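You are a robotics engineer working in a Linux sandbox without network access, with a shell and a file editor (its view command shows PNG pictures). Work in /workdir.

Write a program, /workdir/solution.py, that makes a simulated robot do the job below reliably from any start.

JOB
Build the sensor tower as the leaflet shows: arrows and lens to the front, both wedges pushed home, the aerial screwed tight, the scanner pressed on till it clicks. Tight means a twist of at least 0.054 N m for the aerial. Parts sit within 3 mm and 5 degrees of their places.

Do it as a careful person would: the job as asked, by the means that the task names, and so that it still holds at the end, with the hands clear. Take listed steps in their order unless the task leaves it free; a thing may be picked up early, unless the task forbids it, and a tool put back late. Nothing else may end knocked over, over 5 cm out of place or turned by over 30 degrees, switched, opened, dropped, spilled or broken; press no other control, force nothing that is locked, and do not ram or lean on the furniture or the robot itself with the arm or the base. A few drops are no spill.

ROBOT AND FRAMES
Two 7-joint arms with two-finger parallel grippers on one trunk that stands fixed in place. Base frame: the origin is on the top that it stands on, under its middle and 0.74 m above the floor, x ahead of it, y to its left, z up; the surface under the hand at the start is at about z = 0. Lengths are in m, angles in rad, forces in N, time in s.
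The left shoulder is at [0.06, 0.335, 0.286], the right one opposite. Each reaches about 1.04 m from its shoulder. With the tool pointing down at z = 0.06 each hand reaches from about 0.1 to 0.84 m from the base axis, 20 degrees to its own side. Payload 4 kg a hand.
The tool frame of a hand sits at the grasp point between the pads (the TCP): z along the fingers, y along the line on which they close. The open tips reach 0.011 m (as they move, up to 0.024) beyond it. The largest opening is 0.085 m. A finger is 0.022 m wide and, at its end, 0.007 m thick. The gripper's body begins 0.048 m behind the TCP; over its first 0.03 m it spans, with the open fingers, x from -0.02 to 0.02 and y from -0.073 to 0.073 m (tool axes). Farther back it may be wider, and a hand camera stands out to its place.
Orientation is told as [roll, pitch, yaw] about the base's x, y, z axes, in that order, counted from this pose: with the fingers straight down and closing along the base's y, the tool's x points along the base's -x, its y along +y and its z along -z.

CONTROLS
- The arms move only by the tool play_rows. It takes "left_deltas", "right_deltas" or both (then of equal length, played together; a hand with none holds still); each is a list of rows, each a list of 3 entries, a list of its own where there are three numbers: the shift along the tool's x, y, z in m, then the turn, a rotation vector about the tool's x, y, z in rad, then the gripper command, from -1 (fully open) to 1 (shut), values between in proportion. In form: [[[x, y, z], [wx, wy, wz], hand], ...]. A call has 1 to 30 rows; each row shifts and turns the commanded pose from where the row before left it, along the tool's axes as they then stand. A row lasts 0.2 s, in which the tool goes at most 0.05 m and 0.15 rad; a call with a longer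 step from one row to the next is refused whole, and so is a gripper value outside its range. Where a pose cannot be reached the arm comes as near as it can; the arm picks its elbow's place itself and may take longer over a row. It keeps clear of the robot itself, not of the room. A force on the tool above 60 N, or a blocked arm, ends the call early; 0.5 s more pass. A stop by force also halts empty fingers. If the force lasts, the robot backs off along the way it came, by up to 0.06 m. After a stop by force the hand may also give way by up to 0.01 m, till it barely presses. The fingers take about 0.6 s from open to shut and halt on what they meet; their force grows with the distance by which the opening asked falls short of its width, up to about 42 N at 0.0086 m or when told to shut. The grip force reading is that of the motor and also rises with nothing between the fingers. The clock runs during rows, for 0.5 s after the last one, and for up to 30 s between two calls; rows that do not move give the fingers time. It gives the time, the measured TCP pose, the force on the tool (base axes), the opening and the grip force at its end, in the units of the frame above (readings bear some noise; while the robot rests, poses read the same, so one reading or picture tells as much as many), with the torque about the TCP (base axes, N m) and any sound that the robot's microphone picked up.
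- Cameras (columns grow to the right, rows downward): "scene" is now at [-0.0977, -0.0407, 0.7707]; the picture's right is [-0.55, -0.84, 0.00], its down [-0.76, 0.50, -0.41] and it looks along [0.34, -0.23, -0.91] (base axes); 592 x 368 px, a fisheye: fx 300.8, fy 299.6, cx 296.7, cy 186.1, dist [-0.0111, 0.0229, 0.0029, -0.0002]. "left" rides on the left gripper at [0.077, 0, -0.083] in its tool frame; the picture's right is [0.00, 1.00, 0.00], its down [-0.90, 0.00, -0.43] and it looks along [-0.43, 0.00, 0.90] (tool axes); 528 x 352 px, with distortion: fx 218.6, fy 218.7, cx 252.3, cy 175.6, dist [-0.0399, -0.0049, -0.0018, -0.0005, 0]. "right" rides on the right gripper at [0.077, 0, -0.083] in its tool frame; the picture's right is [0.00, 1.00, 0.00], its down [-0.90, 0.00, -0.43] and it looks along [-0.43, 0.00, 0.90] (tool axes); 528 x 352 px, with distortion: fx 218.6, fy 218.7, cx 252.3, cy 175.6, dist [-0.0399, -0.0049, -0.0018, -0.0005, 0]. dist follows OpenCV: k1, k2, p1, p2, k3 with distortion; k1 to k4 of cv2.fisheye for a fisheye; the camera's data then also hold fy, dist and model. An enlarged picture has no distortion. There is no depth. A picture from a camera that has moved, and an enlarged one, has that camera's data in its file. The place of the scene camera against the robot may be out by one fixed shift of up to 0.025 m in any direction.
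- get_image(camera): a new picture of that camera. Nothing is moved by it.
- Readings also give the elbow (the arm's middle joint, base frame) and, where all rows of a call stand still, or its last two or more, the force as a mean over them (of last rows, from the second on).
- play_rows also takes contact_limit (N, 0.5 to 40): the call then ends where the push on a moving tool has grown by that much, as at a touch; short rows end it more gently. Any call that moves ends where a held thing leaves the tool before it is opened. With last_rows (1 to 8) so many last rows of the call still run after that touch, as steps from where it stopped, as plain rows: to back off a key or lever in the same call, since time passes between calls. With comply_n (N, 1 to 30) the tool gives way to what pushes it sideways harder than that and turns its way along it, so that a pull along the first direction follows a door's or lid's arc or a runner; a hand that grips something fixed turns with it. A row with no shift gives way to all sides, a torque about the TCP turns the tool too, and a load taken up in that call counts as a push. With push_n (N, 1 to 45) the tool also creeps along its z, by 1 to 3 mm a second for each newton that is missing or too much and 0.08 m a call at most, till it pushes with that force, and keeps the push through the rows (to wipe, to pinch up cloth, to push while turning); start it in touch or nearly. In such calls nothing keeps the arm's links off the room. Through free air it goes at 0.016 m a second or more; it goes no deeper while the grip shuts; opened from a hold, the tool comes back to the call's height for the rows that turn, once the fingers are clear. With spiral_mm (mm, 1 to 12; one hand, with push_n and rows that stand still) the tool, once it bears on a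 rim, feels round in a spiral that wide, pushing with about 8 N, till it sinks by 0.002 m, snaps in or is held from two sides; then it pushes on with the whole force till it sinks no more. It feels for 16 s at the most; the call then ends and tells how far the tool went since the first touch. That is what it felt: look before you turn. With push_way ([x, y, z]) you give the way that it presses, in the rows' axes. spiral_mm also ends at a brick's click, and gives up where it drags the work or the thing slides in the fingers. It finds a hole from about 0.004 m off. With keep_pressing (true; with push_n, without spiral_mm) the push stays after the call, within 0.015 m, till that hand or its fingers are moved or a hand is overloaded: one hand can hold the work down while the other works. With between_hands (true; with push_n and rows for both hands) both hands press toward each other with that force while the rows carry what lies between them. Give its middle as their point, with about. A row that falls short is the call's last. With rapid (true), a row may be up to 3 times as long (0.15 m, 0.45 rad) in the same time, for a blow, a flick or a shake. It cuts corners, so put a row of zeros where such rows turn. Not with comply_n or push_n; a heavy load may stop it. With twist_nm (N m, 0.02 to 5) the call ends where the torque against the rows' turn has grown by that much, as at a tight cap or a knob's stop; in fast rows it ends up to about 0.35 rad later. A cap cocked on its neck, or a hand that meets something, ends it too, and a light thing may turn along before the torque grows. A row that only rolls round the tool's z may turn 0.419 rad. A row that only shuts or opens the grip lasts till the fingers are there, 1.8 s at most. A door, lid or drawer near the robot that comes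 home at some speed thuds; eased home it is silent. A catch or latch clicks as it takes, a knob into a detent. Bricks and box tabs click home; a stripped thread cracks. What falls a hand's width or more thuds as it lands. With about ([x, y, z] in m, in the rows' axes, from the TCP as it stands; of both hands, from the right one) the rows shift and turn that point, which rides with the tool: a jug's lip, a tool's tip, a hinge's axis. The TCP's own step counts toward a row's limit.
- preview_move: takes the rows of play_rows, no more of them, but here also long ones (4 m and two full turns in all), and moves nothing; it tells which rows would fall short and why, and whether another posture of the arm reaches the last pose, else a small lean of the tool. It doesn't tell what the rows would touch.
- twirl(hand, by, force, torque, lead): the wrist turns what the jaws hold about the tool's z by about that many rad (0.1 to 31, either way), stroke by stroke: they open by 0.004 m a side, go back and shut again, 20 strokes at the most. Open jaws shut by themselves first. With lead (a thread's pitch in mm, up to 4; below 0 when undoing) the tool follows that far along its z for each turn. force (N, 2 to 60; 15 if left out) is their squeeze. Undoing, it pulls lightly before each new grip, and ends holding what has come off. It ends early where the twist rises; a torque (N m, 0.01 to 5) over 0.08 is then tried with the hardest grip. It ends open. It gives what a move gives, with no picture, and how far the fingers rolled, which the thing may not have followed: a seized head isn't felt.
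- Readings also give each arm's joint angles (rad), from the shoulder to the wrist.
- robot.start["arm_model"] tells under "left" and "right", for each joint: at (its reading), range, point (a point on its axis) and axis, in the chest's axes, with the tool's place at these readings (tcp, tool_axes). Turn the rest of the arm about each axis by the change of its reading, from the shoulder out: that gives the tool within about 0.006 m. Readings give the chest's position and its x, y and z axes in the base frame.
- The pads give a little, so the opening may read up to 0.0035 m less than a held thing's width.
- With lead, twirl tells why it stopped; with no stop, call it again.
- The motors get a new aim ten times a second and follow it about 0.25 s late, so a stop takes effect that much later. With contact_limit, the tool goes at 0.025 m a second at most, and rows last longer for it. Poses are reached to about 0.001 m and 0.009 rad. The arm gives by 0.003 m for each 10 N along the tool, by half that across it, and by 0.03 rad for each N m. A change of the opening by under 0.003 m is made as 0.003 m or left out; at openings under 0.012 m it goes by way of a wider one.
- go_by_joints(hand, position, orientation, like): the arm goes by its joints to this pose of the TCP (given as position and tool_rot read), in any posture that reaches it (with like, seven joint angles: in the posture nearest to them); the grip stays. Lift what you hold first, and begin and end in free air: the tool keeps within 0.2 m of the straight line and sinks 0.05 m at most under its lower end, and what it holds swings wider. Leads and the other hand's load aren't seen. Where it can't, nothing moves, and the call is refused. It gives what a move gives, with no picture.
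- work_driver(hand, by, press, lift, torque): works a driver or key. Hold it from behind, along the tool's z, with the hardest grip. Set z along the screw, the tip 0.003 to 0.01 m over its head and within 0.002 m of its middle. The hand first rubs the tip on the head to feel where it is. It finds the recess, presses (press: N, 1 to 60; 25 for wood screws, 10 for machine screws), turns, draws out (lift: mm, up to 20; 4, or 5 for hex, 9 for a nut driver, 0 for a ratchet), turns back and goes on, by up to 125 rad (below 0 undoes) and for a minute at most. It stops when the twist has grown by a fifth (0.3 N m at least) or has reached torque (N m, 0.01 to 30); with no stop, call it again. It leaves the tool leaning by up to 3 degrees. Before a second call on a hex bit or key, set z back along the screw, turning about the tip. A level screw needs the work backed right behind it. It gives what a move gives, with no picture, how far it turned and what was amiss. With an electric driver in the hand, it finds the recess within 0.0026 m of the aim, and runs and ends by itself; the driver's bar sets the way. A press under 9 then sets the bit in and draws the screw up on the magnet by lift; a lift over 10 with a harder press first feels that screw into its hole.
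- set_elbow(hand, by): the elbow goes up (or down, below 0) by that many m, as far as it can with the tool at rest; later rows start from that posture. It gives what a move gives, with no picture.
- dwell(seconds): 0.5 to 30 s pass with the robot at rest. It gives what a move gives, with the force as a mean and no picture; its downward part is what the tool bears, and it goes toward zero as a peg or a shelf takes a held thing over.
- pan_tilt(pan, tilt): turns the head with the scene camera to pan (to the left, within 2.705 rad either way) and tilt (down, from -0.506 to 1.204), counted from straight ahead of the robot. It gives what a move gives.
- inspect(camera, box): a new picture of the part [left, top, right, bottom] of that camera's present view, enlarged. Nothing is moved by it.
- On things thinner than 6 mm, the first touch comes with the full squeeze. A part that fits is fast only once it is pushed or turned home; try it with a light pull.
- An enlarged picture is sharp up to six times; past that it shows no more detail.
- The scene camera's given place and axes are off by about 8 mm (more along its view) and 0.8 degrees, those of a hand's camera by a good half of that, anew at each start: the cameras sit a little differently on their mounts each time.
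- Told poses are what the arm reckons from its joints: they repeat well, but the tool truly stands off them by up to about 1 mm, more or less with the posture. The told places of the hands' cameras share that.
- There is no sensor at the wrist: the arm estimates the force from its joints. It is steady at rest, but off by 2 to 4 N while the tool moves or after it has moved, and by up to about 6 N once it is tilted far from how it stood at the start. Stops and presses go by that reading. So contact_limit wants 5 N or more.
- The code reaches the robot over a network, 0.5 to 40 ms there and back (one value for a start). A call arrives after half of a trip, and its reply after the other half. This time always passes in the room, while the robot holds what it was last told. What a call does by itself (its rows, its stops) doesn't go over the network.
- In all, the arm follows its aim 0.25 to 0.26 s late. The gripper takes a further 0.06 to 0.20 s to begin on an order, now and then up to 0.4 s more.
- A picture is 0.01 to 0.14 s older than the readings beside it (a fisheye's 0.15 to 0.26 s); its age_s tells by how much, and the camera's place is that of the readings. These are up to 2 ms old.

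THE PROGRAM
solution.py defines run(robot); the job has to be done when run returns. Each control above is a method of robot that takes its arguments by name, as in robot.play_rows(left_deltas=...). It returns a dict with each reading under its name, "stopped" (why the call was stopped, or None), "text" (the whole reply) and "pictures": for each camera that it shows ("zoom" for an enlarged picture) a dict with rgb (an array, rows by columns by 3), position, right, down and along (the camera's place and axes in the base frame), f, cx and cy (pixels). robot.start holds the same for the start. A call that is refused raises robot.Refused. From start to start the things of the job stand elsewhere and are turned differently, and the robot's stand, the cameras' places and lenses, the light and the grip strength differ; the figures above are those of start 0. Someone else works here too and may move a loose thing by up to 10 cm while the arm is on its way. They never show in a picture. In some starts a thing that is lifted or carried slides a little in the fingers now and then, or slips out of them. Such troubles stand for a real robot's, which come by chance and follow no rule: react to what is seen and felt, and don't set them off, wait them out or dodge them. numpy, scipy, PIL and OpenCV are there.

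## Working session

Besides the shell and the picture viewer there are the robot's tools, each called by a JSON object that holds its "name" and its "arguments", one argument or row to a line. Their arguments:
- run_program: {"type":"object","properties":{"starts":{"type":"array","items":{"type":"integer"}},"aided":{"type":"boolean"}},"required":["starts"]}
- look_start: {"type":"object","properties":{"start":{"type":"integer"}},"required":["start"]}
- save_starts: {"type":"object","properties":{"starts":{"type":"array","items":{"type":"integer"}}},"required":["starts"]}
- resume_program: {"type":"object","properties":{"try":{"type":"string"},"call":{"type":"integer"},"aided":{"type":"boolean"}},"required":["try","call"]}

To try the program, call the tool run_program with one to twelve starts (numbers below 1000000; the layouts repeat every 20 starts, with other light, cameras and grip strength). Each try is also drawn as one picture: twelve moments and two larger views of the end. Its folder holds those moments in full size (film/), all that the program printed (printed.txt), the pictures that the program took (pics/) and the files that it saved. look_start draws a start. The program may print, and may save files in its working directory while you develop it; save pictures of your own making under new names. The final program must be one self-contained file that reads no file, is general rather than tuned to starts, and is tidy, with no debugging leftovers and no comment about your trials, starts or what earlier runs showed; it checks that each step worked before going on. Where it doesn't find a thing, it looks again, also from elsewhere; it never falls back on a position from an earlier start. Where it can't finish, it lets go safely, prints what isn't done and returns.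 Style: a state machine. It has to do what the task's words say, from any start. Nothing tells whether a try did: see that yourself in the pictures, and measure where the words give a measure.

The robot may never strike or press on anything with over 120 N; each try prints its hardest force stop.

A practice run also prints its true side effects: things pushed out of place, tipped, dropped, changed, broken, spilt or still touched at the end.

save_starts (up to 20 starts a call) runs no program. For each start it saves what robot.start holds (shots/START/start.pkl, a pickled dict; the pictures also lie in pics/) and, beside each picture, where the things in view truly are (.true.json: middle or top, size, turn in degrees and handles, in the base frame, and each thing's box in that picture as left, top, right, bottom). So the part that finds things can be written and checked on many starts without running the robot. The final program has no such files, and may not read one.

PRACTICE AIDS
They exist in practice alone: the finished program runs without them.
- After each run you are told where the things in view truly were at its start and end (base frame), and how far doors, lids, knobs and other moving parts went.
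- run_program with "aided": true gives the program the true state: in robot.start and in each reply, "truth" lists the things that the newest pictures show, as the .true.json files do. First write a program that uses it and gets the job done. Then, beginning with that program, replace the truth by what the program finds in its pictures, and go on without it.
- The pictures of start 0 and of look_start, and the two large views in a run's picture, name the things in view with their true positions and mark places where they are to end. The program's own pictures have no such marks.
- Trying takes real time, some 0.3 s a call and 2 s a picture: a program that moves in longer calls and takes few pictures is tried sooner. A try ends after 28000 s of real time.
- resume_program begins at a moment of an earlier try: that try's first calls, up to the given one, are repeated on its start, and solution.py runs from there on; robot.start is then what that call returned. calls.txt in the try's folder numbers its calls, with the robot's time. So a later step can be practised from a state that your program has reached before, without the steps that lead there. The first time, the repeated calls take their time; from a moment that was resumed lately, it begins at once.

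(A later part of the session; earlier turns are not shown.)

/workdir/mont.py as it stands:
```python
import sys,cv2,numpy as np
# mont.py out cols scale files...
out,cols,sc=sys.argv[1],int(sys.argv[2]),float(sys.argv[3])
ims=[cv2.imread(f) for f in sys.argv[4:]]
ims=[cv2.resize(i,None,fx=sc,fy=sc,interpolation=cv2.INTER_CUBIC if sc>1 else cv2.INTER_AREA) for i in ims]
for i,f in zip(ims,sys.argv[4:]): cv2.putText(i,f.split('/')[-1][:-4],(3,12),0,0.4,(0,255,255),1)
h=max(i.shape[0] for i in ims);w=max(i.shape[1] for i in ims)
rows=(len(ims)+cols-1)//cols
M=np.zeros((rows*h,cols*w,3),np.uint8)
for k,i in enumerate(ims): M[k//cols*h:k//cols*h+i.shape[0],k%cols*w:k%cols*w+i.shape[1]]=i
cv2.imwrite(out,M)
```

```bash
cd /workdir && cat dev/lib0.py dev/kin0.py dev/hdr.py t6.py tab.py && python3 tab.py
```

```text
import numpy as np, cv2, pickle
from scipy.spatial.transform import Rotation as Rot
R0=np.diag([-1.,1,-1])
def Rrpy(r): return Rot.from_euler('xyz',r).as_matrix()@R0
def rpy(R): return Rot.from_matrix(R@R0).as_euler('xyz')
def Rz(a): return Rot.from_rotvec([0,0,a]).as_matrix()
def Ry(a): return Rot.from_rotvec([0,a,0]).as_matrix()
def Rx(a): return Rot.from_rotvec([a,0,0]).as_matrix()
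def down(yaw,pitch=0.,roll=0.): return Rz(yaw)@Ry(pitch)@Rx(roll)@R0
CAMP=np.array([0.077,0,-0.083]); a_=np.radians(25.48)
CAMR=np.array([[0,1,0],[-np.cos(a_),0,-np.sin(a_)],[-np.sin(a_),0,np.cos(a_)]]).T
D=np.radians
class Bot:
    def __init__(s,robot):
        s.r=robot; s.last=robot.start; s.grip={'left':-1,'right':-1}; s.log=[]
        for h in s.grip:
            if s.last[h+'_grip_force']>5: s.grip[h]=1
    def pose(s,h): return np.array(s.last[h+'_position']),Rrpy(s.last[h+'_tool_rot'])
    def rows(s,h,p1,R1,step=0.04,turn=0.14,g=None):
        p,R=s.pose(h); p1=np.array(p1,float)
        w=Rot.from_matrix(R.T@R1).as_rotvec()
        n=max(1,int(np.ceil(max(np.linalg.norm(p1-p)/step,np.linalg.norm(w)/turn))))
        out=[]
        for i in range(n):
            Ri=R@Rot.from_rotvec(w*i/n).as_matrix()
            out.append([(Ri.T@(p1-p)/n).tolist(),(w/n).tolist(),s.grip[h] if g is None else g])
        return out
    def play(s,h,rows,**k):
        for i in range(0,len(rows),30):
            s.last=s.r.play_rows(**{h+'_deltas':rows[i:i+30]},**k)
            if s.last['stopped']: print('STOP',s.last['stopped']); break
        s.grip[h]=rows[-1][2]
        return s.last
    def move(s,h,p,R=None,step=0.04,turn=0.14,g=None,quiet=False,**k):
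        if R is None: R=s.pose(h)[1]
        s.play(h,s.rows(h,p,R,step,turn,g),**k)
        q,Q=s.pose(h)
        if not quiet: print(f"move {h} t={s.last['t']} to {np.round(p,4)} err {np.round((q-p)*1e3,1)} rot {np.round(np.degrees(Rot.from_matrix(Q@R.T).as_rotvec()),2)} F {s.last[h+'_ft_force']} M {s.last[h+'_moment']} gap {s.last[h+'_finger_gap']} gf {s.last[h+'_grip_force']} q {s.last[h+'_joint angles']}")
        return s.last
    def setgrip(s,h,g,n=1):
        s.play(h,[[[0,0,0],[0,0,0],g]]*n); print('grip',h,g,s.last[h+'_finger_gap'],s.last[h+'_grip_force'],s.last[h+'_ft_force'],s.last['t'])
    def campose(s,target,dist,yaw,tilt):
        # tilt: angle of optical axis from straight down
        R=down(yaw,-(tilt-a_)); C=R@CAMR
        return np.array(target)-C[:,2]*dist-R@CAMP,R
    def pic(s,cam,tag=''):
        r=s.r.get_image(camera=cam); p=r['pictures'][cam]; s.keep(cam,p,tag); return p
    def keep(s,cam,p,tag):
        s.log.append(dict(cam=cam,tag=tag,pic=p,read={k:v for k,v in s.last.items() if k not in('pictures','arm_model')}))
    def zoom(s,cam,box,tag=''):
        r=s.r.inspect(camera=cam,box=[int(round(b)) for b in box]); p=r['pictures']['zoom']; s.keep(cam,p,tag); print(tag,r['text'],p['rgb'].shape,p['f'],p['cx'],p['cy']); return p
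    def zoomat(s,cam,X,half,tag=''):
        p,R=s.pose(cam); c=(R@CAMR).T@(np.array(X)-p-R@CAMP)
        u,v=252.3+218.6*c[0]/c[2],175.6+218.6*c[1]/c[2]
        return s.zoom(cam,[max(0,u-half),max(0,v-half),min(528,u+half),min(352,v+half)],tag)
    def save(s): pickle.dump(s.log,open('log.pkl','wb'))
def rodr(w):
    return cv2.Rodrigues(np.asarray(w,float))[0]
class Kin:
    def __init__(s,start,h):
        m=start['arm_model'][h]; c=np.array(start['chest position'])
        s.at=np.array(m['at']); s.lim=np.array(m['range']); s.pt=np.array(m['point'])+c
        s.ax=np.array(m['axis']); s.ax/=np.linalg.norm(s.ax,axis=1)[:,None]
        s.tcp=np.array(m['tcp'])+c; U,_,V=np.linalg.svd(np.array(m['tool_axes']).T); s.R=U@V; s.h=h
    def fk(s,q):
        R=np.eye(3); t=np.zeros(3); P=[];A=[]
        for i in range(7):
            P.append(R@s.pt[i]+t); A.append(R@s.ax[i])
            Q=rodr(s.ax[i]*(q[i]-s.at[i])); t=t+R@(s.pt[i]-Q@s.pt[i]); R=R@Q
        return R@s.tcp+t,R@s.R,np.array(P),np.array(A)
    def ik(s,p,R,q3=0.):
        w=np.array(p)-R[:,2]*0.3095-s.pt[1]; az=np.arctan2(w[1],w[0])
        r=np.hypot(w[0],w[1]); d=np.clip(np.linalg.norm(w),0.15,0.73)
        q4=np.arccos((d*d-0.4208**2-0.3143**2)/(2*0.4208*0.3143))
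        q2=np.pi/2-np.arctan2(w[2],r)-np.arccos((0.4208**2+d*d-0.3143**2)/(2*0.4208*d))
        q=np.array([az*s.ax[0,2],q2,q3,q4,0,np.pi-q2-q4,0]); fr=[0,1,3,4,5,6]
        _,Q,_,A=s.fk(q); q[6]=np.arctan2(np.cross(Q[:,0],R[:,0])@A[6],Q[:,0]@R[:,0])
        for it in range(60):
            x,Q,P,A=s.fk(q); e=np.r_[p-x,0.3*Rot.from_matrix(R@Q.T).as_rotvec()]
            if np.linalg.norm(e)<1e-4: break
            J=np.r_[np.cross(A,x-P).T,0.3*A.T][:,fr]
            dq=np.linalg.solve(J.T@J+1e-5*np.eye(6),J.T@e); q[fr]+=dq*min(1,0.4/np.abs(dq).max())
        q=(q+np.pi)%(2*np.pi)-np.pi
        ok=np.linalg.norm(e)<1e-3 and np.all(q>s.lim[:,0]+0.01) and np.all(q<s.lim[:,1]-0.01)
        return q,ok
def go(b,h,p,R):
    k=Kin(b.r.start,h) if not hasattr(b,'kin') else b.kin[h]
    for q3 in (0,-0.4,0.4,-0.8,0.8):
        q,ok=k.ik(np.array(p),R,q3)
        if ok: break
    if not ok: print('NO IK',h,p,np.round(q,2)); return False
    try:
        b.last=b.r.go_by_joints(hand=h,position=list(map(float,p)),orientation=rpy(R).tolist(),like=q.tolist())
    except b.r.Refused as e:
        print('REFUSED',h,np.round(p,3),np.round(q,2),e); return False
    x,Q=b.pose(h)
    print(f"go {h} t={b.last['t']} {np.round(p,3)} err {np.round((x-p)*1e3,1)} rot {np.round(np.degrees(Rot.from_matrix(Q@R.T).as_rotvec()),2)} dq {np.round(b.last[h+'_joint angles']-q,2)} q {np.round(q,2)} F {b.last[h+'_ft_force']} {b.last['stopped']}")
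    return True
import itertools
import math

import cv2
import numpy as np
from scipy import ndimage
from scipy.spatial.transform import Rotation

import pickle,functools,sys
for f in ['hdr','a_geom','vis1']: exec(open(f'dev/{f}.py').read())
np.set_printoptions(suppress=True,precision=2,linewidth=170)
l6=pickle.load(open('runs/006_start0/log.pkl','rb')); l7=pickle.load(open('runs/007_start0/log.pkl','rb'))
c=pickle.load(open('cal0.pkl','rb')); FIX={'right':pose(c[4:7],c[7:10]),'left':pose(c[10:13],c[13:16])}
R0=np.diag([-1.,1,-1])
def tool(e,h): return frame(e['read'][h+'_position'],Rotation.from_euler('xyz',e['read'][h+'_tool_rot']).as_matrix()@R0)
IM=[]
def fitit(name,build,dims,groups,reaches=(24,14,8,5,3),show=(0,)):
    # groups: list of (list of (entry, T_world nominal)), prior sigma6
    build=functools.lru_cache(300)(build)
    names=list(dims); d0=[dims[k][0] for k in names]; ds=[dims[k][1] for k in names]
    x0=list(d0); sg=list(ds); obs=[]; nd=len(d0)
    for ents,s6 in groups:
        g=len(x0); x0+=[0]*6; sg+=list(s6)
        for e,T in ents:
            k=len(x0); x0+=[0]*3; sg+=[0.0003]*3
            v=View(e['pic'],FIX[e['cam']])
            def fn(x,v=v,g=g,k=k,T=T): return build(*x[:nd]),shift(*x[k:k+3])@inv(v.T)@T@pose(x[g:g+3],x[g+3:g+6])
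            obs.append((v,fn,None))
    print('==',name); x,s=bundle(obs,x0,sg,reaches,verbose=False)
    print('  '.join(f'{n}={a:.2f}({b:.2f})' for n,a,b in zip(names,x,s))); print('  pose',x[nd:nd+3]*1e3,x[nd+3:nd+6]/DEG)
    for i in show: IM.append(draw(obs[i][0],[(*obs[i][1](x),())],gain=1.7))
def tags(log,*t): return [e for e in log if e['tag'] in t]
TAB=[.002,.002,.0007,.001,.001,.02]; FREE=[.002]*3+[.02]*3
def roof(th,sx,sw,sl,br,bh,px,py,hr,hh,sr,sh,cr):
    return Shape(Prism('blue',rect(-80,80,-62,62,cr),0,th,holes=[rect(s*sx-sw/2,s*sx+sw/2,-sl,sl) for s in(-1,1)]),
      Prism('black',disc(br),th,bh,bevel=1.2),Prism('brass',[(px+hr*math.sin(a),py+hr*math.cos(a)) for a in np.arange(6)*60*DEG],th,hh),Prism('brass',disc(sr,px,py,16),hh,sh,bevel=1))
T=flat(.405,-.272,0,-88*DEG)
fitit('roof',roof,dict(th=(12,.5),sx=(45,.5),sw=(14,.5),sl=(18.7,.5),br=(15,.5),bh=(22,2),px=(56,1),py=(46,1),hr=(6,1),hh=(15,1),sr=(3,.5),sh=(25,1),cr=(8,1)),[([(e,T) for e in tags(l7,'roof','stud')],TAB)],show=(3,4))
def wedge(hl,th,th2,bx,nz,w,bv,H): return Shape(Prism('yellow',[(18,0),(18,H),(18-hl,H),(18-hl,th2),(bx,th),(-18,nz),(-18,1.5),(-16,0)],-w,w,'y',bevel=bv))
T=flat(.328,-.436,0,-97*DEG); e=tags(l7,'wedge_side')[0]
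fitit('wedge',wedge,dict(hl=(14,.5),th=(10.5,.5),th2=(10,.5),bx=(-8,1),nz=(5.5,1),w=(6.5,.3),bv=(.6,.3),H=(26,.3)),[([(e,T) for e in tags(l7,'wedge')],TAB),([(e,tool(e,'right')@frame((0.011,0,0.04),R0))],FREE)],show=(1,3))
def cam(y0,y1,y2,y3,w,nw,H,lr,lz,ly,bv):
    return Shape(Prism('grey',mirrored([(w,y0),(w,y1),(nw,y1),(nw,y2),(w,y2),(w,y3)]),0,H,bevel=bv),Prism('black',disc(lr,0,lz,24),ly,y0,'y',bevel=.8))
T=flat(.406,-.02,0,-122*DEG)
G=frame((0,-0.003,0.043),R0@flat(0,0,0,math.pi)[:3,:3])
fitit('camera',cam,dict(y0=(-13,.5),y1=(-1,.5),y2=(13,.5),y3=(18,.01),w=(20,.3),nw=(13,.5),H=(29,.5),lr=(8,.5),lz=(12,1),ly=(-18,.5),bv=(1,.5)),[([(e,T) for e in tags(l7,'camera')],TAB),([(e,tool(e,'left')@G) for e in tags(l7,'camera_side','camera_held')],FREE)],show=(1,6))
def scan(r0,h0,r1,h1,h2,r2,H,b0,b2,ri): return Shape(Prism('black',disc(r0),0,h0,holes=[disc(ri)],bevel=0),Prism('orange',disc(r1),h1,h2),Prism('black',disc(r2),h2,H,bevel=b2))
T=flat(.189,.128,0,0)
fitit('scanner',scan,dict(r0=(27,.3),h0=(20,1),r1=(24.7,.5),h1=(22,1),h2=(25,1),r2=(24,.5),H=(46.5,1),b0=(1,0),b2=(3,1),ri=(15.5,.5)),[([(e,T) for e in tags(l7,'scanner')],TAB),([(e,tool(e,'left')@frame((0,0,0.05),R0)) for e in tags(l7,'scanner_side','scanner_held')],FREE)],show=(0,3))
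cv2.imwrite('m.png',cv2.resize(np.vstack([np.hstack(IM[i:i+2]) for i in range(0,len(IM),2)]),None,fx=.72,fy=.72,interpolation=cv2.INTER_AREA)); IM.clear()
def ch(r): return r*0.6
def wall(f0,f1,fh,L,sh,s0,s1,sb,tw,H,t,bv,hw,h0,h1):
    half=[(f0,fh),(f0,1.5),(f0+1.5,0),(f1-1.5,0),(f1,1.5),(f1,fh),(L,fh),(L,sh),(s1+1.2,sh),(s1,sh-1.2),(s1,sb),(s0,sb),(s0,sh-1.2),(s0-1.2,sh),(tw,sh),(tw,H-2),(tw-2,H)]
    return Shape(Prism('blue',mirrored(half),-t,t,'y',holes=[rect(-hw,hw,h0,h1)],bevel=bv))
wd=dict(f0=(9,.5),f1=(33,.5),fh=(12,.5),L=(64,.01),sh=(82,.5),s0=(38,.5),s1=(52,.5),sb=(47,.5),tw=(18,.5),H=(117,.3),t=(6.5,.1),bv=(.6,.3),hw=(7.2,.5),h0=(94,1),h1=(104,1))
es=tags(l6,'wall_side','wall_held')
fitit('wall',wall,wd,[([(e,tool(e,'left')@frame((0,0,0.123),R0)) for e in es],FREE),([(e,flat(.375,.195,.012,-90*DEG)) for e in tags(l7,'holder')[:1]],FREE)],show=(0,5))
def panel(L,H,s0,s1,sb,t,bv,nw,nz,nz1,front):
    half=[(s0-1.2,0),(s0,1.2),(s0,sb),(s1,sb),(s1,1.2),(s1+1.2,0),(L,0),(L,H)]
    if front: return Shape(Prism('blue',mirrored(half+[(nw+1.2,H),(nw,H-1.2),(nw,nz)]),-t,t,'y',bevel=bv))
    return Shape(Prism('blue',mirrored(half),-t,t,'y',holes=[rect(-nw,nw,nz,nz1,3)],bevel=bv))
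pd=dict(L=(64,.01),H=(70,.3),s0=(38,.5),s1=(52,.5),sb=(35.5,.5),t=(6.5,.1),bv=(.6,.3))
fitit('rear',panel,dict(pd,nw=(22,.5),nz=(40,.5),nz1=(56,.5),front=(0,0)),[([(e,tool(e,'left')@frame((0,0,0.068),R0)) for e in tags(l6,'rear_side','rear_held')],FREE)],show=(0,2))
fitit('front',panel,dict(pd,nw=(13.5,.5),nz=(40,.5),nz1=(56,0),front=(1,0)),[([(e,tool(e,'left')@frame((-0.03,0,0.068),R0)) for e in tags(l6,'front_side','front_held')],FREE)],show=(0,3))
def holder(W,Ln,th,rl,r0,r1,rh,rc):
    return Shape(Prism('wood',rect(-W,W,-Ln,Ln),0,th,bevel=.5),*[Prism('wood',rect(rc-rl,rc+rl,y+a,y+b),th,rh,bevel=.5) for y in(-75,-25,25,75) for a,b in((r0,r1),(-r1,-r0))])
T=flat(.35,.18,0,-90*DEG)
fitit('holder',holder,dict(W=(90,.3),Ln=(100,.3),th=(12,1),rl=(35,3),r0=(7,1),r1=(15,2),rh=(34,.5),rc=(-15,.3)),[([(e,T) for e in tags(l7,'holder')],TAB)],show=(0,1))
cv2.imwrite('m2.png',cv2.resize(np.vstack([np.hstack(IM[i:i+2]) for i in range(0,len(IM),2)]),None,fx=.72,fy=.72,interpolation=cv2.INTER_AREA))
import json,glob,pickle
for s in range(20):
    th={}
    for c in ['scene','left','right']:
        d=json.load(open(f'shots/{s}/pics/000_{c}.true.json'))
        for t in d['things']:
            th[(t['name'],tuple(t['centre']))]=t
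    st=pickle.load(open(f'shots/{s}/start.pkl','rb'))
    print('---',s,st['left_position'],st['right_position'],st['head pan, tilt'],st['chest position'], st['pictures']['scene']['position'], st['pictures']['scene']['f'], st['pictures']['left']['f'],st['pictures']['left']['rgb'].shape, st['pictures']['scene']['rgb'].shape)
    print('; '.join(f"{k[0].split()[-1] if 'panel' not in k[0] else k[0][:7]} {k[1][0]:.3f} {k[1][1]:.3f} {t['yaw']:.0f}" for k,t in sorted(th.items())))
--- 0 [0.4471, 0.106, 0.3064] [0.4543, -0.2987, 0.2992] [-0.579, 1.147] [0.0, -0.0, 0.2858] [-0.0977 -0.0407  0.7707] 300.8 218.6 (352, 528, 3) (368, 592, 3)
aerial 0.400 0.103 -90; camera 0.406 -0.020 -122; module 0.167 -0.197 52; scanner 0.189 0.128 -82; leaflet 0.584 -0.055 -90; notched 0.275 0.195 -90; panel h 0.350 0.180 -90; plate 0.405 -0.272 -88; wall 0.375 0.195 -90; wall 0.425 0.195 -90; base 0.229 -0.056 -177; wedge 0.294 -0.314 -118; wedge 0.328 -0.436 -97; windowe 0.325 0.195 -90
--- 1 [0.402, 0.2231, 0.3336] [0.4537, -0.0758, 0.2441] [0.147, 1.061] [0.0, 0.0, 0.2858] [-0.0778  0.0122  0.7775] 300.8 218.6 (352, 528, 3) (368, 592, 3)
aerial 0.287 0.261 -94; camera 0.087 -0.083 111; module 0.000 0.116 135; scanner 0.082 0.103 -77; leaflet 0.478 0.017 -92; notched 0.169 0.361 -94; panel h 0.243 0.341 -94; plate 0.253 -0.118 -91; wall 0.269 0.354 -94; wall 0.319 0.351 -94; base 0.251 0.091 -102; wedge 0.217 -0.293 -88; wedge 0.346 -0.202 -80; windowe 0.219 0.358 -94
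--- 2 [0.3764, -0.0079, 0.2605] [0.3961, -0.3722, 0.346] [-0.271, 1.201] [-0.0, 0.0, 0.2858] [-0.0937 -0.0183  0.7669] 300.8 218.6 (352, 528, 3) (368, 592, 3)
aerial 0.387 0.112 -93; camera 0.179 -0.134 -66; module 0.097 -0.195 -145; scanner 0.106 0.017 -103; leaflet 0.572 -0.132 -88; notched 0.267 0.209 -93; panel h 0.341 0.191 -93; plate 0.350 -0.278 -95; wall 0.367 0.205 -93; wall 0.417 0.202 -93; base 0.310 -0.067 -86; wedge 0.219 -0.282 -124; wedge 0.333 -0.449 -100; windowe 0.317 0.207 -93
--- 3 [0.4221, 0.1835, 0.3378] [0.4343, -0.1515, 0.3263] [-0.054, 1.033] [-0.0, -0.0001, 0.2858] [-0.0745 -0.0047  0.7798] 300.8 218.6 (352, 528, 3) (368, 592, 3)
aerial 0.409 0.234 -87; camera 0.079 -0.098 135; module 0.081 0.046 120; scanner 0.191 0.200 -101; leaflet 0.572 -0.026 -92; notched 0.280 0.320 -87; panel h 0.355 0.309 -87; plate 0.371 -0.173 -99; wall 0.379 0.325 -87; wall 0.429 0.327 -87; base 0.276 0.034 -94; wedge 0.261 -0.246 -95; wedge 0.322 -0.317 -118; windowe 0.330 0.322 -87
--- 4 [0.4268, 0.1704, 0.3017] [0.453, -0.3009, 0.2536] [-0.527, 0.911] [-0.0001, -0.0001, 0.2857] [-0.0765 -0.0486  0.791 ] 300.8 218.6 (352, 528, 3) (368, 592, 3)
aerial 0.403 0.126 -93; camera 0.056 -0.113 13; module 0.131 -0.133 -97; scanner 0.106 0.004 -85; leaflet 0.584 -0.005 -90; notched 0.282 0.223 -93; panel h 0.357 0.205 -93; plate 0.356 -0.217 -80; wall 0.382 0.219 -93; wall 0.432 0.216 -93; base 0.290 -0.009 -89; wedge 0.248 -0.235 -100; wedge 0.267 -0.348 -79; windowe 0.332 0.221 -93
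--- 5 [0.5241, 0.4351, 0.2936] [0.4494, -0.0986, 0.2748] [-0.112, 1.065] [0.0001, -0.0002, 0.2858] [-0.0778 -0.0092  0.7771] 300.8 218.6 (352, 528, 3) (368, 592, 3)
aerial 0.344 0.305 -83; camera 0.169 0.043 -140; module 0.178 -0.062 19; scanner 0.200 0.211 -80; leaflet 0.584 0.095 -90; notched 0.208 0.380 -83; panel h 0.285 0.375 -83; plate 0.371 -0.127 -84; wall 0.308 0.393 -83; wall 0.357 0.399 -83; base 0.368 0.085 -80; wedge 0.238 -0.235 -88; wedge 0.485 -0.197 -65; windowe 0.258 0.387 -83
--- 6 [0.4486, 0.1002, 0.2998] [0.4991, -0.4305, 0.3177] [-0.166, 0.853] [0.0, 0.0001, 0.2858] [-0.0601 -0.0166  0.7966] 300.8 218.6 (352, 528, 3) (368, 592, 3)
aerial 0.388 0.160 -79; camera 0.174 -0.080 80; module 0.151 -0.241 132; scanner 0.153 0.076 -88; leaflet 0.572 -0.048 -89; notched 0.247 0.226 -79; panel h 0.324 0.226 -79; plate 0.358 -0.274 -97; wall 0.345 0.246 -79; wall 0.394 0.255 -79; base 0.316 -0.083 178; wedge 0.247 -0.387 -64; wedge 0.418 -0.430 -93; windowe 0.296 0.236 -79
--- 7 [0.5374, 0.0805, 0.2925] [0.3941, -0.3743, 0.3396] [0.337, 0.82] [0.0001, -0.0002, 0.2858] [-0.062   0.0343  0.8   ] 300.8 218.6 (352, 528, 3) (368, 592, 3)
aerial 0.408 0.138 -90; camera 0.101 -0.142 173; module 0.418 -0.040 -93; scanner 0.267 0.071 -100; leaflet 0.584 -0.055 -90; notched 0.283 0.231 -90; panel h 0.358 0.215 -90; plate 0.340 -0.278 -87; wall 0.383 0.230 -90; wall 0.433 0.230 -90; base 0.269 -0.074 -91; wedge 0.299 -0.420 -105; wedge 0.482 -0.351 -52; windowe 0.333 0.231 -90
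--- 8 [0.4702, 0.2728, 0.3095] [0.4406, -0.1318, 0.2664] [0.34, 1.201] [0.0, -0.0001, 0.2858] [-0.0952  0.0229  0.7669] 300.8 218.6 (352, 528, 3) (368, 592, 3)
aerial 0.406 0.219 -89; camera 0.239 -0.090 -4; module 0.069 -0.085 -110; scanner 0.161 0.111 -90; leaflet 0.582 0.037 -89; notched 0.281 0.310 -89; panel h 0.356 0.295 -89; plate 0.391 -0.164 -86; wall 0.381 0.311 -89; wall 0.431 0.311 -89; base 0.339 0.088 -91; wedge 0.226 -0.289 -114; wedge 0.408 -0.308 -97; windowe 0.331 0.310 -89
--- 9 [0.3986, 0.2302, 0.3164] [0.445, -0.1158, 0.2969] [0.518, 1.117] [0.0001, 0.0001, 0.2858] [-0.0928  0.0384  0.773 ] 300.8 218.6 (352, 528, 3) (368, 592, 3)
aerial 0.414 0.303 -79; camera 0.113 -0.116 -102; module 0.169 0.140 -146; scanner 0.134 0.242 -143; leaflet 0.584 0.095 -90; notched 0.274 0.370 -79; panel h 0.350 0.369 -79; plate 0.366 -0.123 -94; wall 0.372 0.389 -79; wall 0.421 0.398 -79; base 0.313 0.091 -100; wedge 0.280 -0.278 -90; wedge 0.406 -0.276 -73; windowe 0.323 0.379 -79
--- 10 [0.4665, 0.3904, 0.3002] [0.4578, -0.0424, 0.2605] [-0.342, 0.819] [-0.0, 0.0, 0.2859] [-0.0621 -0.0349  0.8002] 300.8 218.6 (352, 528, 3) (368, 592, 3)
aerial 0.406 0.220 -90; camera 0.122 0.060 -141; module 0.186 0.031 -74; scanner 0.164 0.207 -1; leaflet 0.580 0.094 -88; notched 0.280 0.311 -90; panel h 0.356 0.297 -90; plate 0.336 -0.124 -94; wall 0.380 0.312 -90; wall 0.430 0.312 -90; base 0.328 0.079 88; wedge 0.249 -0.275 -108; wedge 0.437 -0.167 -70; windowe 0.330 0.311 -90
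--- 11 [0.4351, 0.148, 0.3301] [0.51, -0.1881, 0.2472] [0.478, 0.915] [0.0001, -0.0, 0.2858] [-0.0745  0.0444  0.7907] 300.8 218.6 (352, 528, 3) (368, 592, 3)
aerial 0.338 0.186 -90; camera 0.141 -0.029 -141; module 0.060 -0.128 -153; scanner 0.090 0.069 -85; leaflet 0.528 -0.004 -89; notched 0.212 0.277 -90; panel h 0.288 0.263 -90; plate 0.302 -0.220 -100; wall 0.312 0.278 -90; wall 0.362 0.278 -90; base 0.297 0.022 0; wedge 0.147 -0.333 -98; wedge 0.429 -0.260 -80; windowe 0.262 0.277 -90
--- 12 [0.443, 0.1249, 0.2564] [0.4956, -0.2234, 0.2835] [-0.017, 1.114] [0.0001, -0.0, 0.2859] [-0.0821 -0.0013  0.7733] 300.8 218.6 (352, 528, 3) (368, 592, 3)
aerial 0.391 0.247 -89; camera 0.195 -0.229 60; module 0.132 -0.116 161; scanner 0.155 0.175 -122; leaflet 0.574 -0.011 -92; notched 0.265 0.337 -89; panel h 0.340 0.323 -89; plate 0.375 -0.170 -90; wall 0.365 0.339 -89; wall 0.415 0.339 -89; base 0.300 0.033 -90; wedge 0.243 -0.325 -124; wedge 0.459 -0.294 -55; windowe 0.315 0.338 -89
--- 13 [0.3654, 0.09, 0.3497] [0.4882, -0.2386, 0.2573] [-0.166, 1.171] [-0.0, -0.0001, 0.2857] [-0.0892 -0.0118  0.7689] 300.8 218.6 (352, 528, 3) (368, 592, 3)
aerial 0.406 0.184 -87; camera 0.201 0.006 172; module 0.189 0.098 1; scanner 0.069 0.072 180; leaflet 0.582 -0.019 -91; notched 0.277 0.270 -87; panel h 0.352 0.259 -87; plate 0.313 -0.208 -68; wall 0.377 0.275 -87; wall 0.426 0.277 -87; base 0.351 0.005 1; wedge 0.329 -0.398 -79; wedge 0.414 -0.368 -117; windowe 0.327 0.273 -87
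--- 14 [0.4426, 0.1251, 0.3399] [0.4987, -0.215, 0.2463] [0.023, 0.773] [-0.0001, 0.0001, 0.2858] [-0.0528  0.0024  0.805 ] 300.8 218.6 (352, 528, 3) (368, 592, 3)
aerial 0.402 0.196 -87; camera 0.271 -0.145 44; module 0.141 -0.067 134; scanner 0.153 0.153 -68; leaflet 0.584 0.045 -90; notched 0.272 0.282 -87; panel h 0.348 0.270 -87; plate 0.375 -0.170 -90; wall 0.372 0.287 -87; wall 0.422 0.289 -87; base 0.290 0.045 -90; wedge 0.254 -0.289 -109; wedge 0.351 -0.331 -53; windowe 0.322 0.284 -87
--- 15 [0.4306, 0.1619, 0.2744] [0.4728, -0.2672, 0.2462] [0.155, 1.018] [0.0001, -0.0001, 0.2856] [-0.0738  0.0134  0.7812] 300.8 218.6 (352, 528, 3) (368, 592, 3)
aerial 0.363 0.197 -82; camera 0.157 -0.079 -170; module 0.061 0.106 177; scanner 0.130 0.230 -73; leaflet 0.534 0.045 -90; notched 0.226 0.270 -82; panel h 0.302 0.266 -82; plate 0.306 -0.172 -86; wall 0.325 0.284 -82; wall 0.374 0.291 -82; base 0.304 0.031 -85; wedge 0.210 -0.313 -58; wedge 0.435 -0.294 -116; windowe 0.275 0.277 -82
--- 16 [0.392, 0.2408, 0.3392] [0.4419, -0.1277, 0.3064] [-0.356, 1.201] [0.0001, -0.0001, 0.2859] [-0.0955 -0.0239  0.7669] 300.8 218.6 (352, 528, 3) (368, 592, 3)
aerial 0.307 0.269 -89; camera 0.047 -0.126 -145; module -0.012 0.105 70; scanner 0.014 0.216 -67; leaflet 0.474 0.116 -91; notched 0.180 0.359 -89; panel h 0.255 0.345 -89; plate 0.234 -0.112 -73; wall 0.280 0.361 -89; wall 0.330 0.362 -89; base 0.243 0.114 -3; wedge 0.179 -0.297 -82; wedge 0.291 -0.291 -60; windowe 0.230 0.360 -89
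--- 17 [0.4344, 0.1515, 0.2748] [0.43, -0.1649, 0.3389] [-0.358, 1.201] [0.0001, 0.0, 0.2859] [-0.0956 -0.0241  0.7669] 300.8 218.6 (352, 528, 3) (368, 592, 3)
aerial 0.396 0.223 -92; camera 0.119 -0.121 -109; module 0.135 -0.011 93; scanner 0.133 0.079 -54; leaflet 0.574 0.048 -89; notched 0.275 0.321 -92; panel h 0.350 0.303 -92; plate 0.322 -0.180 -88; wall 0.375 0.316 -92; wall 0.425 0.314 -92; base 0.290 0.039 -94; wedge 0.201 -0.185 -95; wedge 0.365 -0.308 -72; windowe 0.325 0.319 -92
--- 18 [0.4744, 0.2654, 0.3409] [0.4369, -0.1421, 0.2987] [0.117, 1.052] [-0.0001, 0.0001, 0.2857] [-0.0767  0.0098  0.7782] 300.8 218.6 (352, 528, 3) (368, 592, 3)
aerial 0.393 0.279 -92; camera 0.185 -0.134 -154; module 0.100 0.031 -160; scanner 0.184 0.279 -63; leaflet 0.568 0.087 -92; notched 0.271 0.375 -92; panel h 0.346 0.357 -92; plate 0.375 -0.120 -90; wall 0.371 0.371 -92; wall 0.421 0.370 -92; base 0.290 0.075 -87; wedge 0.244 -0.224 -86; wedge 0.437 -0.245 -95; windowe 0.321 0.373 -92
--- 19 [0.4875, 0.2406, 0.2782] [0.437, -0.1426, 0.2923] [0.41, 1.201] [0.0001, -0.0001, 0.2857] [-0.0969  0.0274  0.7669] 300.8 218.6 (352, 528, 3) (368, 592, 3)
aerial 0.319 0.221 -108; camera 0.111 -0.023 -112; module 0.216 -0.133 93; scanner 0.047 0.136 -137; leaflet 0.534 0.045 -90; notched 0.228 0.347 -108; panel h 0.295 0.309 -108; plate 0.340 -0.127 -87; wall 0.323 0.316 -108; wall 0.371 0.301 -108; base 0.273 0.075 -86; wedge 0.212 -0.345 -97; wedge 0.230 -0.276 -116; windowe 0.276 0.331 -108
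```

View /workdir/start0/pics/000_scene.png

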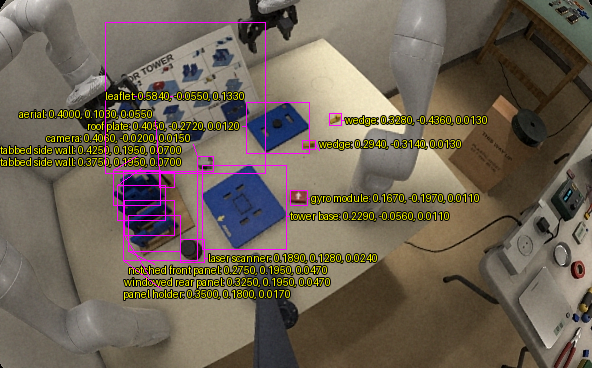

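```bash
cd /workdir && ls runs/*/ runs/003_start1/pics runs/002_start1/pics shots/0 shots/0/pics; cat shots/0/pics/000_scene.true.json | head -c 3000; cat runs/007_start0/calls.txt | head -20; cat dev/e4.py
```

```text
runs/002_start1/:
pics

runs/002_start1/pics:
000_left.json
000_left.png
000_right.json
000_right.png
000_scene.json
000_scene.png

runs/003_start1/:
calls.txt
film
film.png
pics
printed.txt
solution.py

runs/003_start1/pics:
000_left.json
000_left.png
000_right.json
000_right.png
000_scene.json
000_scene.png
003_scene.json
003_scene.png
004_zoom.json
004_zoom.png
005_zoom.json
005_zoom.png
006_zoom.json
006_zoom.png
007_zoom.json
007_zoom.png
008_zoom.json
008_zoom.png
009_zoom.json
009_zoom.png
010_zoom.json
010_zoom.png

runs/004_start1/:
calls.txt
film
film.png
log.pkl
pics
printed.txt
solution.py

runs/005_start1/:
calls.txt
film
film.png
log.pkl
pics
printed.txt
solution.py

runs/006_start0/:
calls.txt
film
film.png
log.pkl
pics
printed.txt
solution.py

runs/007_start0/:
calls.txt
film
film.png
log.pkl
pics
printed.txt
solution.py

shots/0:
pics
start.pkl

shots/0/pics:
000_left.json
000_left.png
000_left.true.json
000_right.json
000_right.png
000_right.true.json
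000_scene.json
000_scene.png
000_scene.true.json
{"time_s": 0.0, "things": [{"name": "tower base", "centre": [0.229, -0.056, 0.011], "size": [0.19, 0.17, 0.022], "yaw": -177.0, "tilt": 0, "foot_top_z": [0.0, 0.022], "box": [202, 165, 286, 249]}, {"name": "gyro module", "centre": [0.167, -0.197, 0.011], "size": [0.044, 0.03, 0.022], "yaw": 52.0, "tilt": 0, "foot_top_z": [0.0, 0.022], "box": [290, 190, 307, 205]}, {"name": "tabbed side wall", "centre": [0.375, 0.195, 0.07], "size": [0.128, 0.013, 0.117], "yaw": -90.0, "tilt": 0, "foot_top_z": [0.012, 0.129], "box": [117, 185, 165, 220]}, {"name": "tabbed side wall", "centre": [0.425, 0.195, 0.07], "size": [0.128, 0.013, 0.117], "yaw": -90.0, "tilt": 0, "foot_top_z": [0.012, 0.129], "box": [113, 170, 160, 205]}, {"name": "notched front panel", "centre": [0.275, 0.195, 0.047], "size": [0.128, 0.013, 0.07], "yaw": -90.0, "tilt": 0, "foot_top_z": [0.012, 0.082], "box": [128, 215, 180, 251]}, {"name": "windowed rear panel", "centre": [0.325, 0.195, 0.047], "size": [0.128, 0.013, 0.07], "yaw": -90.0, "tilt": 0, "foot_top_z": [0.012, 0.082], "box": [124, 200, 174, 235]}, {"name": "camera", "centre": [0.406, -0.02, 0.015], "size": [0.04, 0.036, 0.029], "yaw": -122.0, "tilt": 0, "foot_top_z": [0.0, 0.029], "box": [197, 156, 213, 171]}, {"name": "roof plate", "centre": [0.405, -0.272, 0.012], "size": [0.16, 0.124, 0.025], "yaw": -88.0, "tilt": 0, "foot_top_z": [0.0, 0.025], "box": [246, 102, 309, 153]}, {"name": "wedge", "centre": [0.294, -0.314, 0.013], "size": [0.036, 0.013, 0.026], "yaw": -118.0, "tilt": 0, "foot_top_z": [0.0, 0.026], "box": [302, 140, 315, 149]}, {"name": "wedge", "centre": [0.328, -0.436, 0.013], "size": [0.036, 0.013, 0.026], "yaw": -97.0, "tilt": 0, "foot_top_z": [0.0, 0.026], "box": [329, 113, 341, 125]}, {"name":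 "laser scanner", "centre": [0.189, 0.128, 0.024], "size": [0.054, 0.054, 0.047], "yaw": -82.0, "tilt": 0, "foot_top_z": [0.0, 0.047], "box": [180, 239, 204, 262]}, {"name": "aerial", "centre": [0.4, 0.103, 0.055], "size": [0.014, 0.014, 0.085], "yaw": -90.0, "tilt": 0, "foot_top_z": [0.012, 0.097], "box": [159, 172, 174, 187]}, {"name": "leaflet", "centre": [0.584, -0.055, 0.133], "size": [0.42, 0.193, 0.265], "yaw": -90.0, "tilt": 0, "foot_top_z": [0.0, 0.265], "box": [105, 22, 265, 173]}, {"name": "panel holder", "centre": [0.35, 0.18, 0.017], "size": [0.18, 0.2, 0.034], "yaw": -90.0, "tilt": 0, "foot_top_z": [0.0, 0.034], "box": [123, 171, 197, 260]}]}1 3.0 s go_by_joints
2 7.5 s go_by_joints
3 7.5 s inspect
4 7.5 s inspect
5 13.0 s go_by_joints
6 13.0 s inspect
7 13.0 s inspect
8 15.4 s go_by_joints
9 15.4 s inspect
10 15.4 s inspect
11 21.2 s go_by_joints
12 21.2 s inspect
13 27.4 s go_by_joints
14 27.4 s inspect
15 30.6 s go_by_joints
16 30.6 s inspect
17 36.0 s go_by_joints
18 36.0 s inspect
19 41.4 s go_by_joints
20 41.4 s inspect
def run(robot):
    b=Bot(robot)
    L,R_='left','right'
    park={L:[0.30,0.33,0.33],R_:[0.30,-0.42,0.33]}
    go(b,L,park[L],down(D(90)))
    def view(h,X,d,yaw,tilt,half,tag):
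        p,R=b.campose(X,d,D(yaw),D(tilt))
        if go(b,h,p,R): b.zoomat(h,X,half,tag)
    for yaw,tilt in ((-90,5),(-120,45),(-45,50)):
        view(R_,[0.405,-0.272,0.012],0.23,yaw,tilt,85,'roof')
        b.zoomat(R_,[0.453,-0.328,0.018],30,'stud')
    for yaw,tilt in ((-97,0),(-70,45),(-150,45)):
        view(R_,[0.328,-0.436,0.013],0.19,yaw,tilt,32,'wedge')
    for yaw,tilt in ((-120,20),(-200,25)):
        view(R_,[0.167,-0.197,0.011],0.19,yaw,tilt,36,'gyro')
    for yaw,tilt in ((-30,20),(-100,50),(-190,30)):
        view(R_,[0.406,-0.02,0.015],0.19,yaw,tilt,36,'camera')
    for yaw,tilt in ((-240,35),):
        view(R_,[0.189,0.128,0.024],0.2,yaw,tilt,45,'scanner')
    go(b,R_,[0.35,-0.15,0.28],down(D(-90)))
    for yaw,tilt in ((0,25),(90,30),(45,30)):
        view(L,[0.35,0.18,0.04],0.29,yaw,tilt,110,'holder')
    b.zoomat(L,[0.4,0.103,0.05],45,'aerial')
    # show things
    X=np.array([0.36,0.06,0.21])
    p,R=b.campose(X,0.2,D(90),D(80))
    go(b,R_,p,R)
    for name,c,z,yaw,g0 in [('camera',[0.406,-0.02],0.043,-122+180,-0.5),('scanner',[0.189,0.128],0.05,90,-1)]:
        g=np.array([c[0],c[1],z]); yaw=D(yaw)
        if name=='camera': go(b,R_,[0.35,-0.25,0.28],down(D(90)))
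        go(b,L,g+[0,0,0.15],down(yaw))
        b.setgrip(L,g0)
        b.move(L,g,step=0.02,R=down(yaw))
        b.setgrip(L,1)
        b.move(L,g+[0,0,0.15],step=0.02,R=down(yaw))
        go(b,L,X+[0,0,0.03],down(D(90)))
        if name=='camera': go(b,R_,p,R)
        b.zoomat(L,b.pose(L)[0]+[0,0,-0.03],45,name+'_held')
        b.zoomat(R_,X,40,name+'_side')
        for Rr in ([down(0),down(D(180))] if name=='camera' else [])+[down(D(90),D(40))]:
            go(b,L,X-Rr[:,2]*0.03,Rr)
            b.zoomat(R_,X,40,name+'_side')
        if name=='scanner':
            Rr=down(D(90),D(65)); go(b,L,X-Rr[:,2]*0.03,Rr)
            b.zoomat(R_,X,40,name+'_side')
        if name=='camera': go(b,R_,[0.35,-0.25,0.28],down(D(90)))
        go(b,L,g+[0,0,0.15],down(yaw))
        b.move(L,g+[0,0,0.03],down(yaw))
        b.move(L,g,down(yaw),step=0.01,contact_limit=10)
        b.setgrip(L,g0)
        b.move(L,g+[0,0,0.15],down(yaw))
        if name=='camera': go(b,L,park[L],down(D(90))); go(b,R_,p,R)
    # wedge by the right hand, seen by the left
    go(b,L,park[L],down(D(90)))
    g=np.array([0.328,-0.436,0.04]); yaw=D(-97); g[:2]+=0.011*np.array([np.cos(yaw),np.sin(yaw)])
    go(b,R_,g+[0,0,0.15],down(yaw)); b.setgrip(R_,0.2); b.move(R_,g,down(yaw),step=0.02); b.setgrip(R_,1)
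    b.zoomat(R_,g+[0,0,-0.02],45,'wedge_held')
    b.move(R_,g+[0,0,0.15],down(yaw))
    X=np.array([0.36,-0.06,0.21])
    go(b,R_,X+[0,0,0.03],down(0))
    p,R=b.campose(X,0.17,D(-90),D(85))
    go(b,L,p,R); b.zoomat(L,X,34,'wedge_side')
    b.save()
```

```bash
cd /workdir && python3 mont.py m.png 3 1 runs/003_start1/pics/00[4-9]_zoom.png && cat runs/003_start1/printed.txt | head -30
```

```text
t: 2.0
left_position: [0.402, 0.4632, 0.3333]
left_tool_rot: [-0.002, -0.002, 0.0]
left_ft_force: [-0.7, -0.5, -0.6]
left_moment: [0.1, -0.27, -0.02]
left_finger_gap: 0.0853
left_grip_force: 0.0
left_joint angles: [-1.307, 0.717, -1.754, 1.595, 0.705, 1.67, 2.723]
left_elbow: [0.118, 0.5961, 0.6069]
right_position: [0.4537, -0.3763, 0.2441]
right_tool_rot: [0.002, -0.002, 0.0]
right_ft_force: [-0.6, -0.2, -0.9]
right_moment: [0.32, -0.01, 0.0]
right_finger_gap: 0.0853
right_grip_force: 0.2
right_joint angles: [-0.56, 0.33, -0.579, 1.735, 0.194, 1.134, 3.063]
right_elbow: [0.169, -0.406, 0.685]
left joints allow a turn about the tool's z of: [0.698, -6.283]
right joints allow a turn about the tool's z of: [6.283, -1.047]
chest position: [0.0, 0.0, 0.2858]
chest axes: [[1.0, 0.0, 0.0], [0.0, 1.0, 0.0], [0.0, 0.0, 1.0]]
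head pan, tilt: [0.147, 1.061]
dict_keys(['stopped', 'text', 't', 'left_position', 'left_tool_rot', 'left_ft_force', 'left_moment', 'left_finger_gap', 'left_grip_force', 'left_joint angles', 'left_elbow', 'right_position', 'right_tool_rot', 'right_ft_force', 'right_moment', 'right_finger_gap', 'right_grip_force', 'right_joint angles', 'right_elbow', "left joints allow a turn about the tool's z of", "right joints allow a turn about the tool's z of", 'chest position', 'chest axes', 'head pan, tilt', 'pictures']) dict_keys([])
t: 3.2
left_position: [0.402, 0.4628, 0.3333]
left_tool_rot: [0.0, -0.002, 0.0]
left_ft_force: [-0.5, -0.5, -0.5]
left_moment: [0.11, -0.24, -0.03]
left_finger_gap: 0.0853
left_grip_force: 0.0
```

View /workdir/m.png

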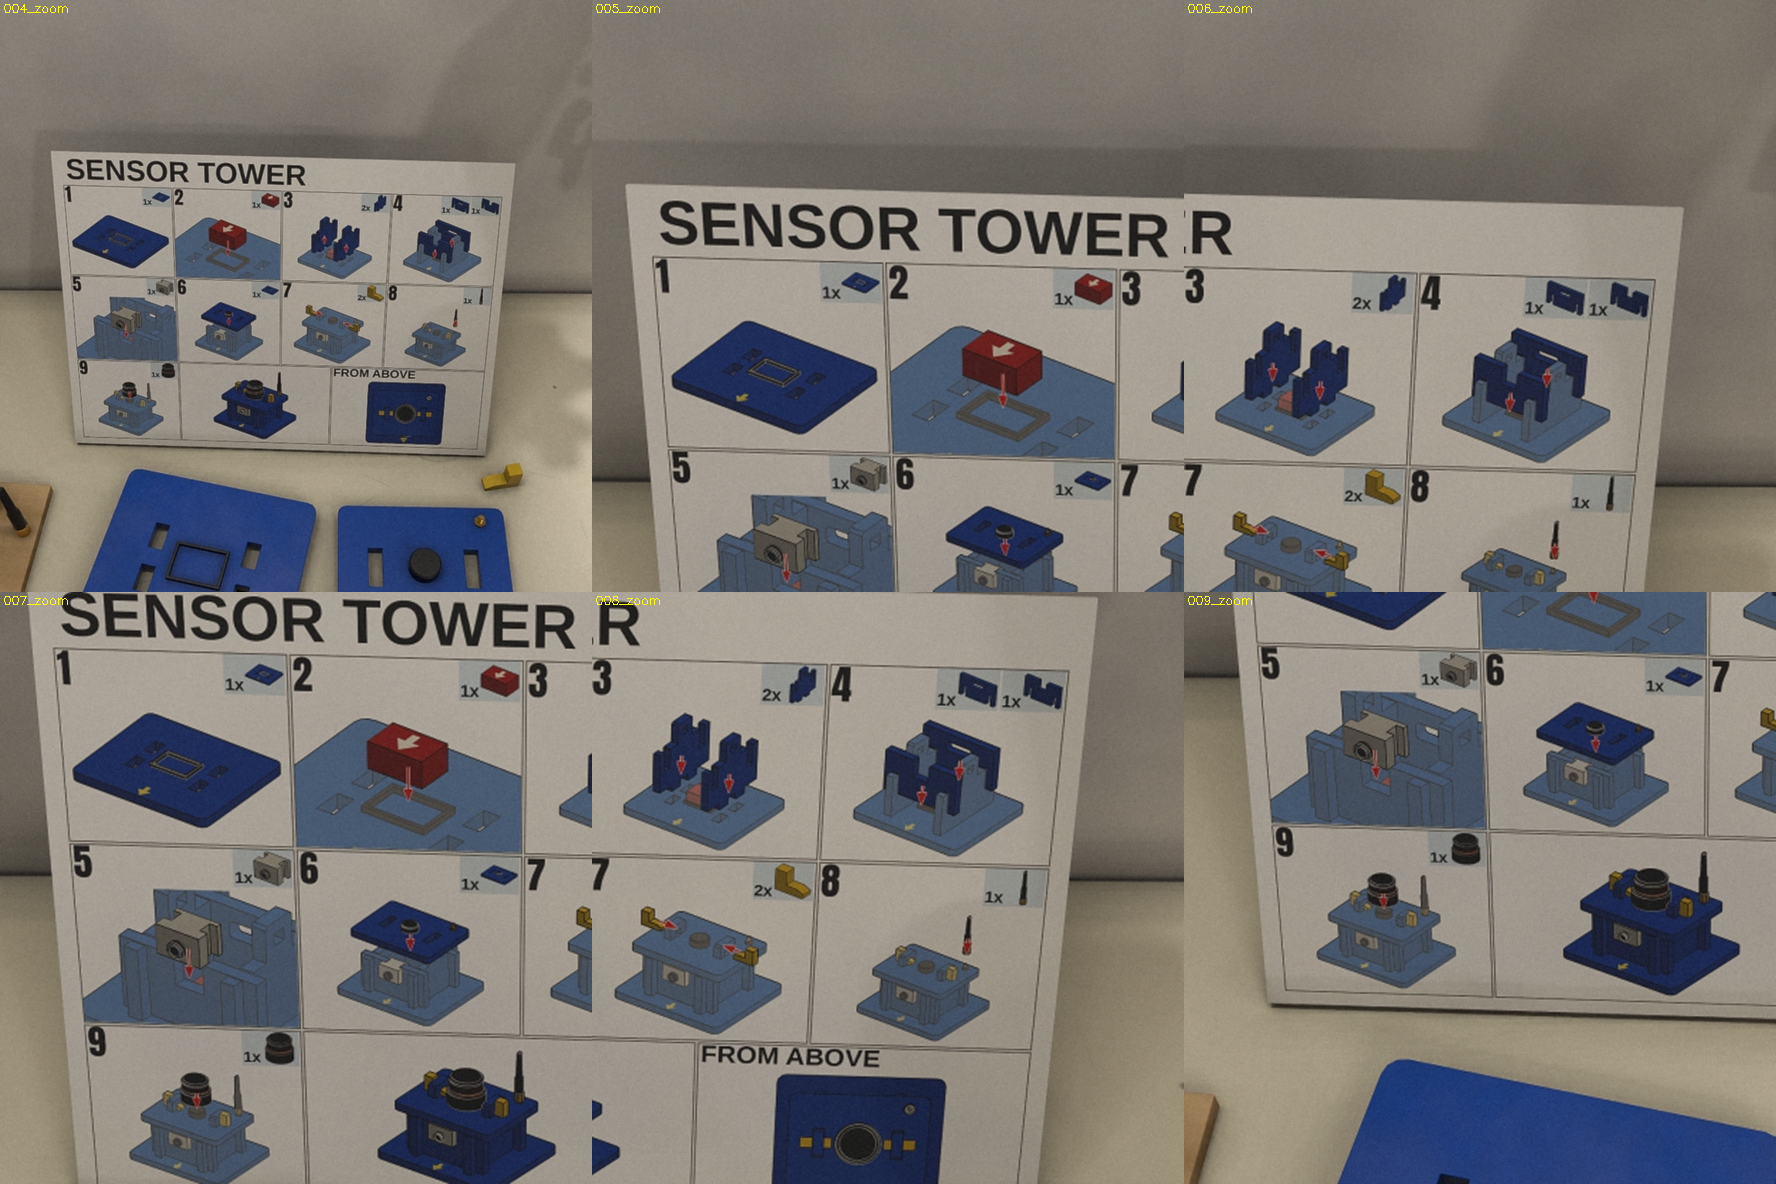

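```bash
cd /workdir && cat > t7.py <<'E'
import pickle,cv2,numpy as np
ims=[]
for s in range(20):
    st=pickle.load(open(f'shots/{s}/start.pkl','rb'))
    ims.append(st['pictures']['scene']['rgb'][...,::-1])
cv2.imwrite('m.png',cv2.resize(np.vstack([np.hstack(ims[i:i+4]) for i in range(0,20,4)]),None,fx=.85,fy=.85,interpolation=cv2.INTER_AREA))
print({k:(v if k!='rgb' else v.shape) for k,v in st['pictures']['scene'].items()})
print({k:(v if k!='rgb' else v.shape) for k,v in st['pictures']['left'].items()})
print(st['arm_model']['left']); print(st['arm_model']['right']['range'])
E
python3 t7.py
```

```text
{'position': array([-0.0969,  0.0274,  0.7669]), 'right': array([ 0.398 , -0.9174,  0.    ]), 'down': array([-0.855 , -0.371 , -0.3624]), 'along': array([ 0.3324,  0.1442, -0.932 ]), 'f': 300.8, 'cx': 296.7, 'cy': 186.1, 'fy': 299.6, 'dist': array([-0.0111,  0.0229,  0.0029, -0.0002]), 'model': 'fisheye', 'age_s': 0.231, 'rgb': (368, 592, 3)}
{'position': array([0.4106, 0.2406, 0.3614]), 'right': array([8.e-04, 1.e+00, 7.e-04]), 'down': array([ 0.9021, -0.001 ,  0.4314]), 'along': array([ 4.314e-01,  4.000e-04, -9.021e-01]), 'f': 218.6, 'cx': 252.3, 'cy': 175.6, 'fy': 218.7, 'dist': array([-0.0399, -0.0049, -0.0018, -0.0005,  0.    ]), 'model': 'radial', 'age_s': 0.028, 'rgb': (352, 528, 3)}
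{'at': [-0.35029, 0.45483, -0.83863, 1.52751, 0.34505, 1.31319, 2.6152], 'range': [[-3.05433, 3.05433], [-2.19911, 2.19911], [-3.05433, 3.05433], [0.03491, 2.53073], [-3.05433, 3.05433], [-2.04204, 2.04204], [-3.05433, 3.05433]], 'point': [[0.06, 0.33, -0.1283], [0.0582, 0.335, 0.0], [0.1428, 0.3728, 0.189], [0.2271, 0.399, 0.3801], [0.3988, 0.2924, 0.3291], [0.4873, 0.2408, 0.3022], [0.4873, 0.2407, 0.1347]], 'axis': [[0.0, 0.0, -1.0], [-0.3432, 0.9392, 0.0], [0.4126, 0.1508, 0.8983], [0.3981, 0.8572, -0.3268], [0.8363, -0.4855, -0.2546], [0.5022, 0.8648, 0.0004], [0.0005, 0.0002, -1.0]], 'slides': [False, False, False, False, False, False, False], 'tcp': [0.4874, 0.2407, -0.0073], 'tool_axes': [[-1.0, -0.0003, -0.0005], [-0.0003, 1.0, 0.0002], [0.0005, 0.0002, -1.0]]}
[[-3.05433, 3.05433], [-2.19911, 2.19911], [-3.05433, 3.05433], [0.03491, 2.53073], [-3.05433, 3.05433], [-2.04204, 2.04204], [-3.05433, 3.05433]]
```

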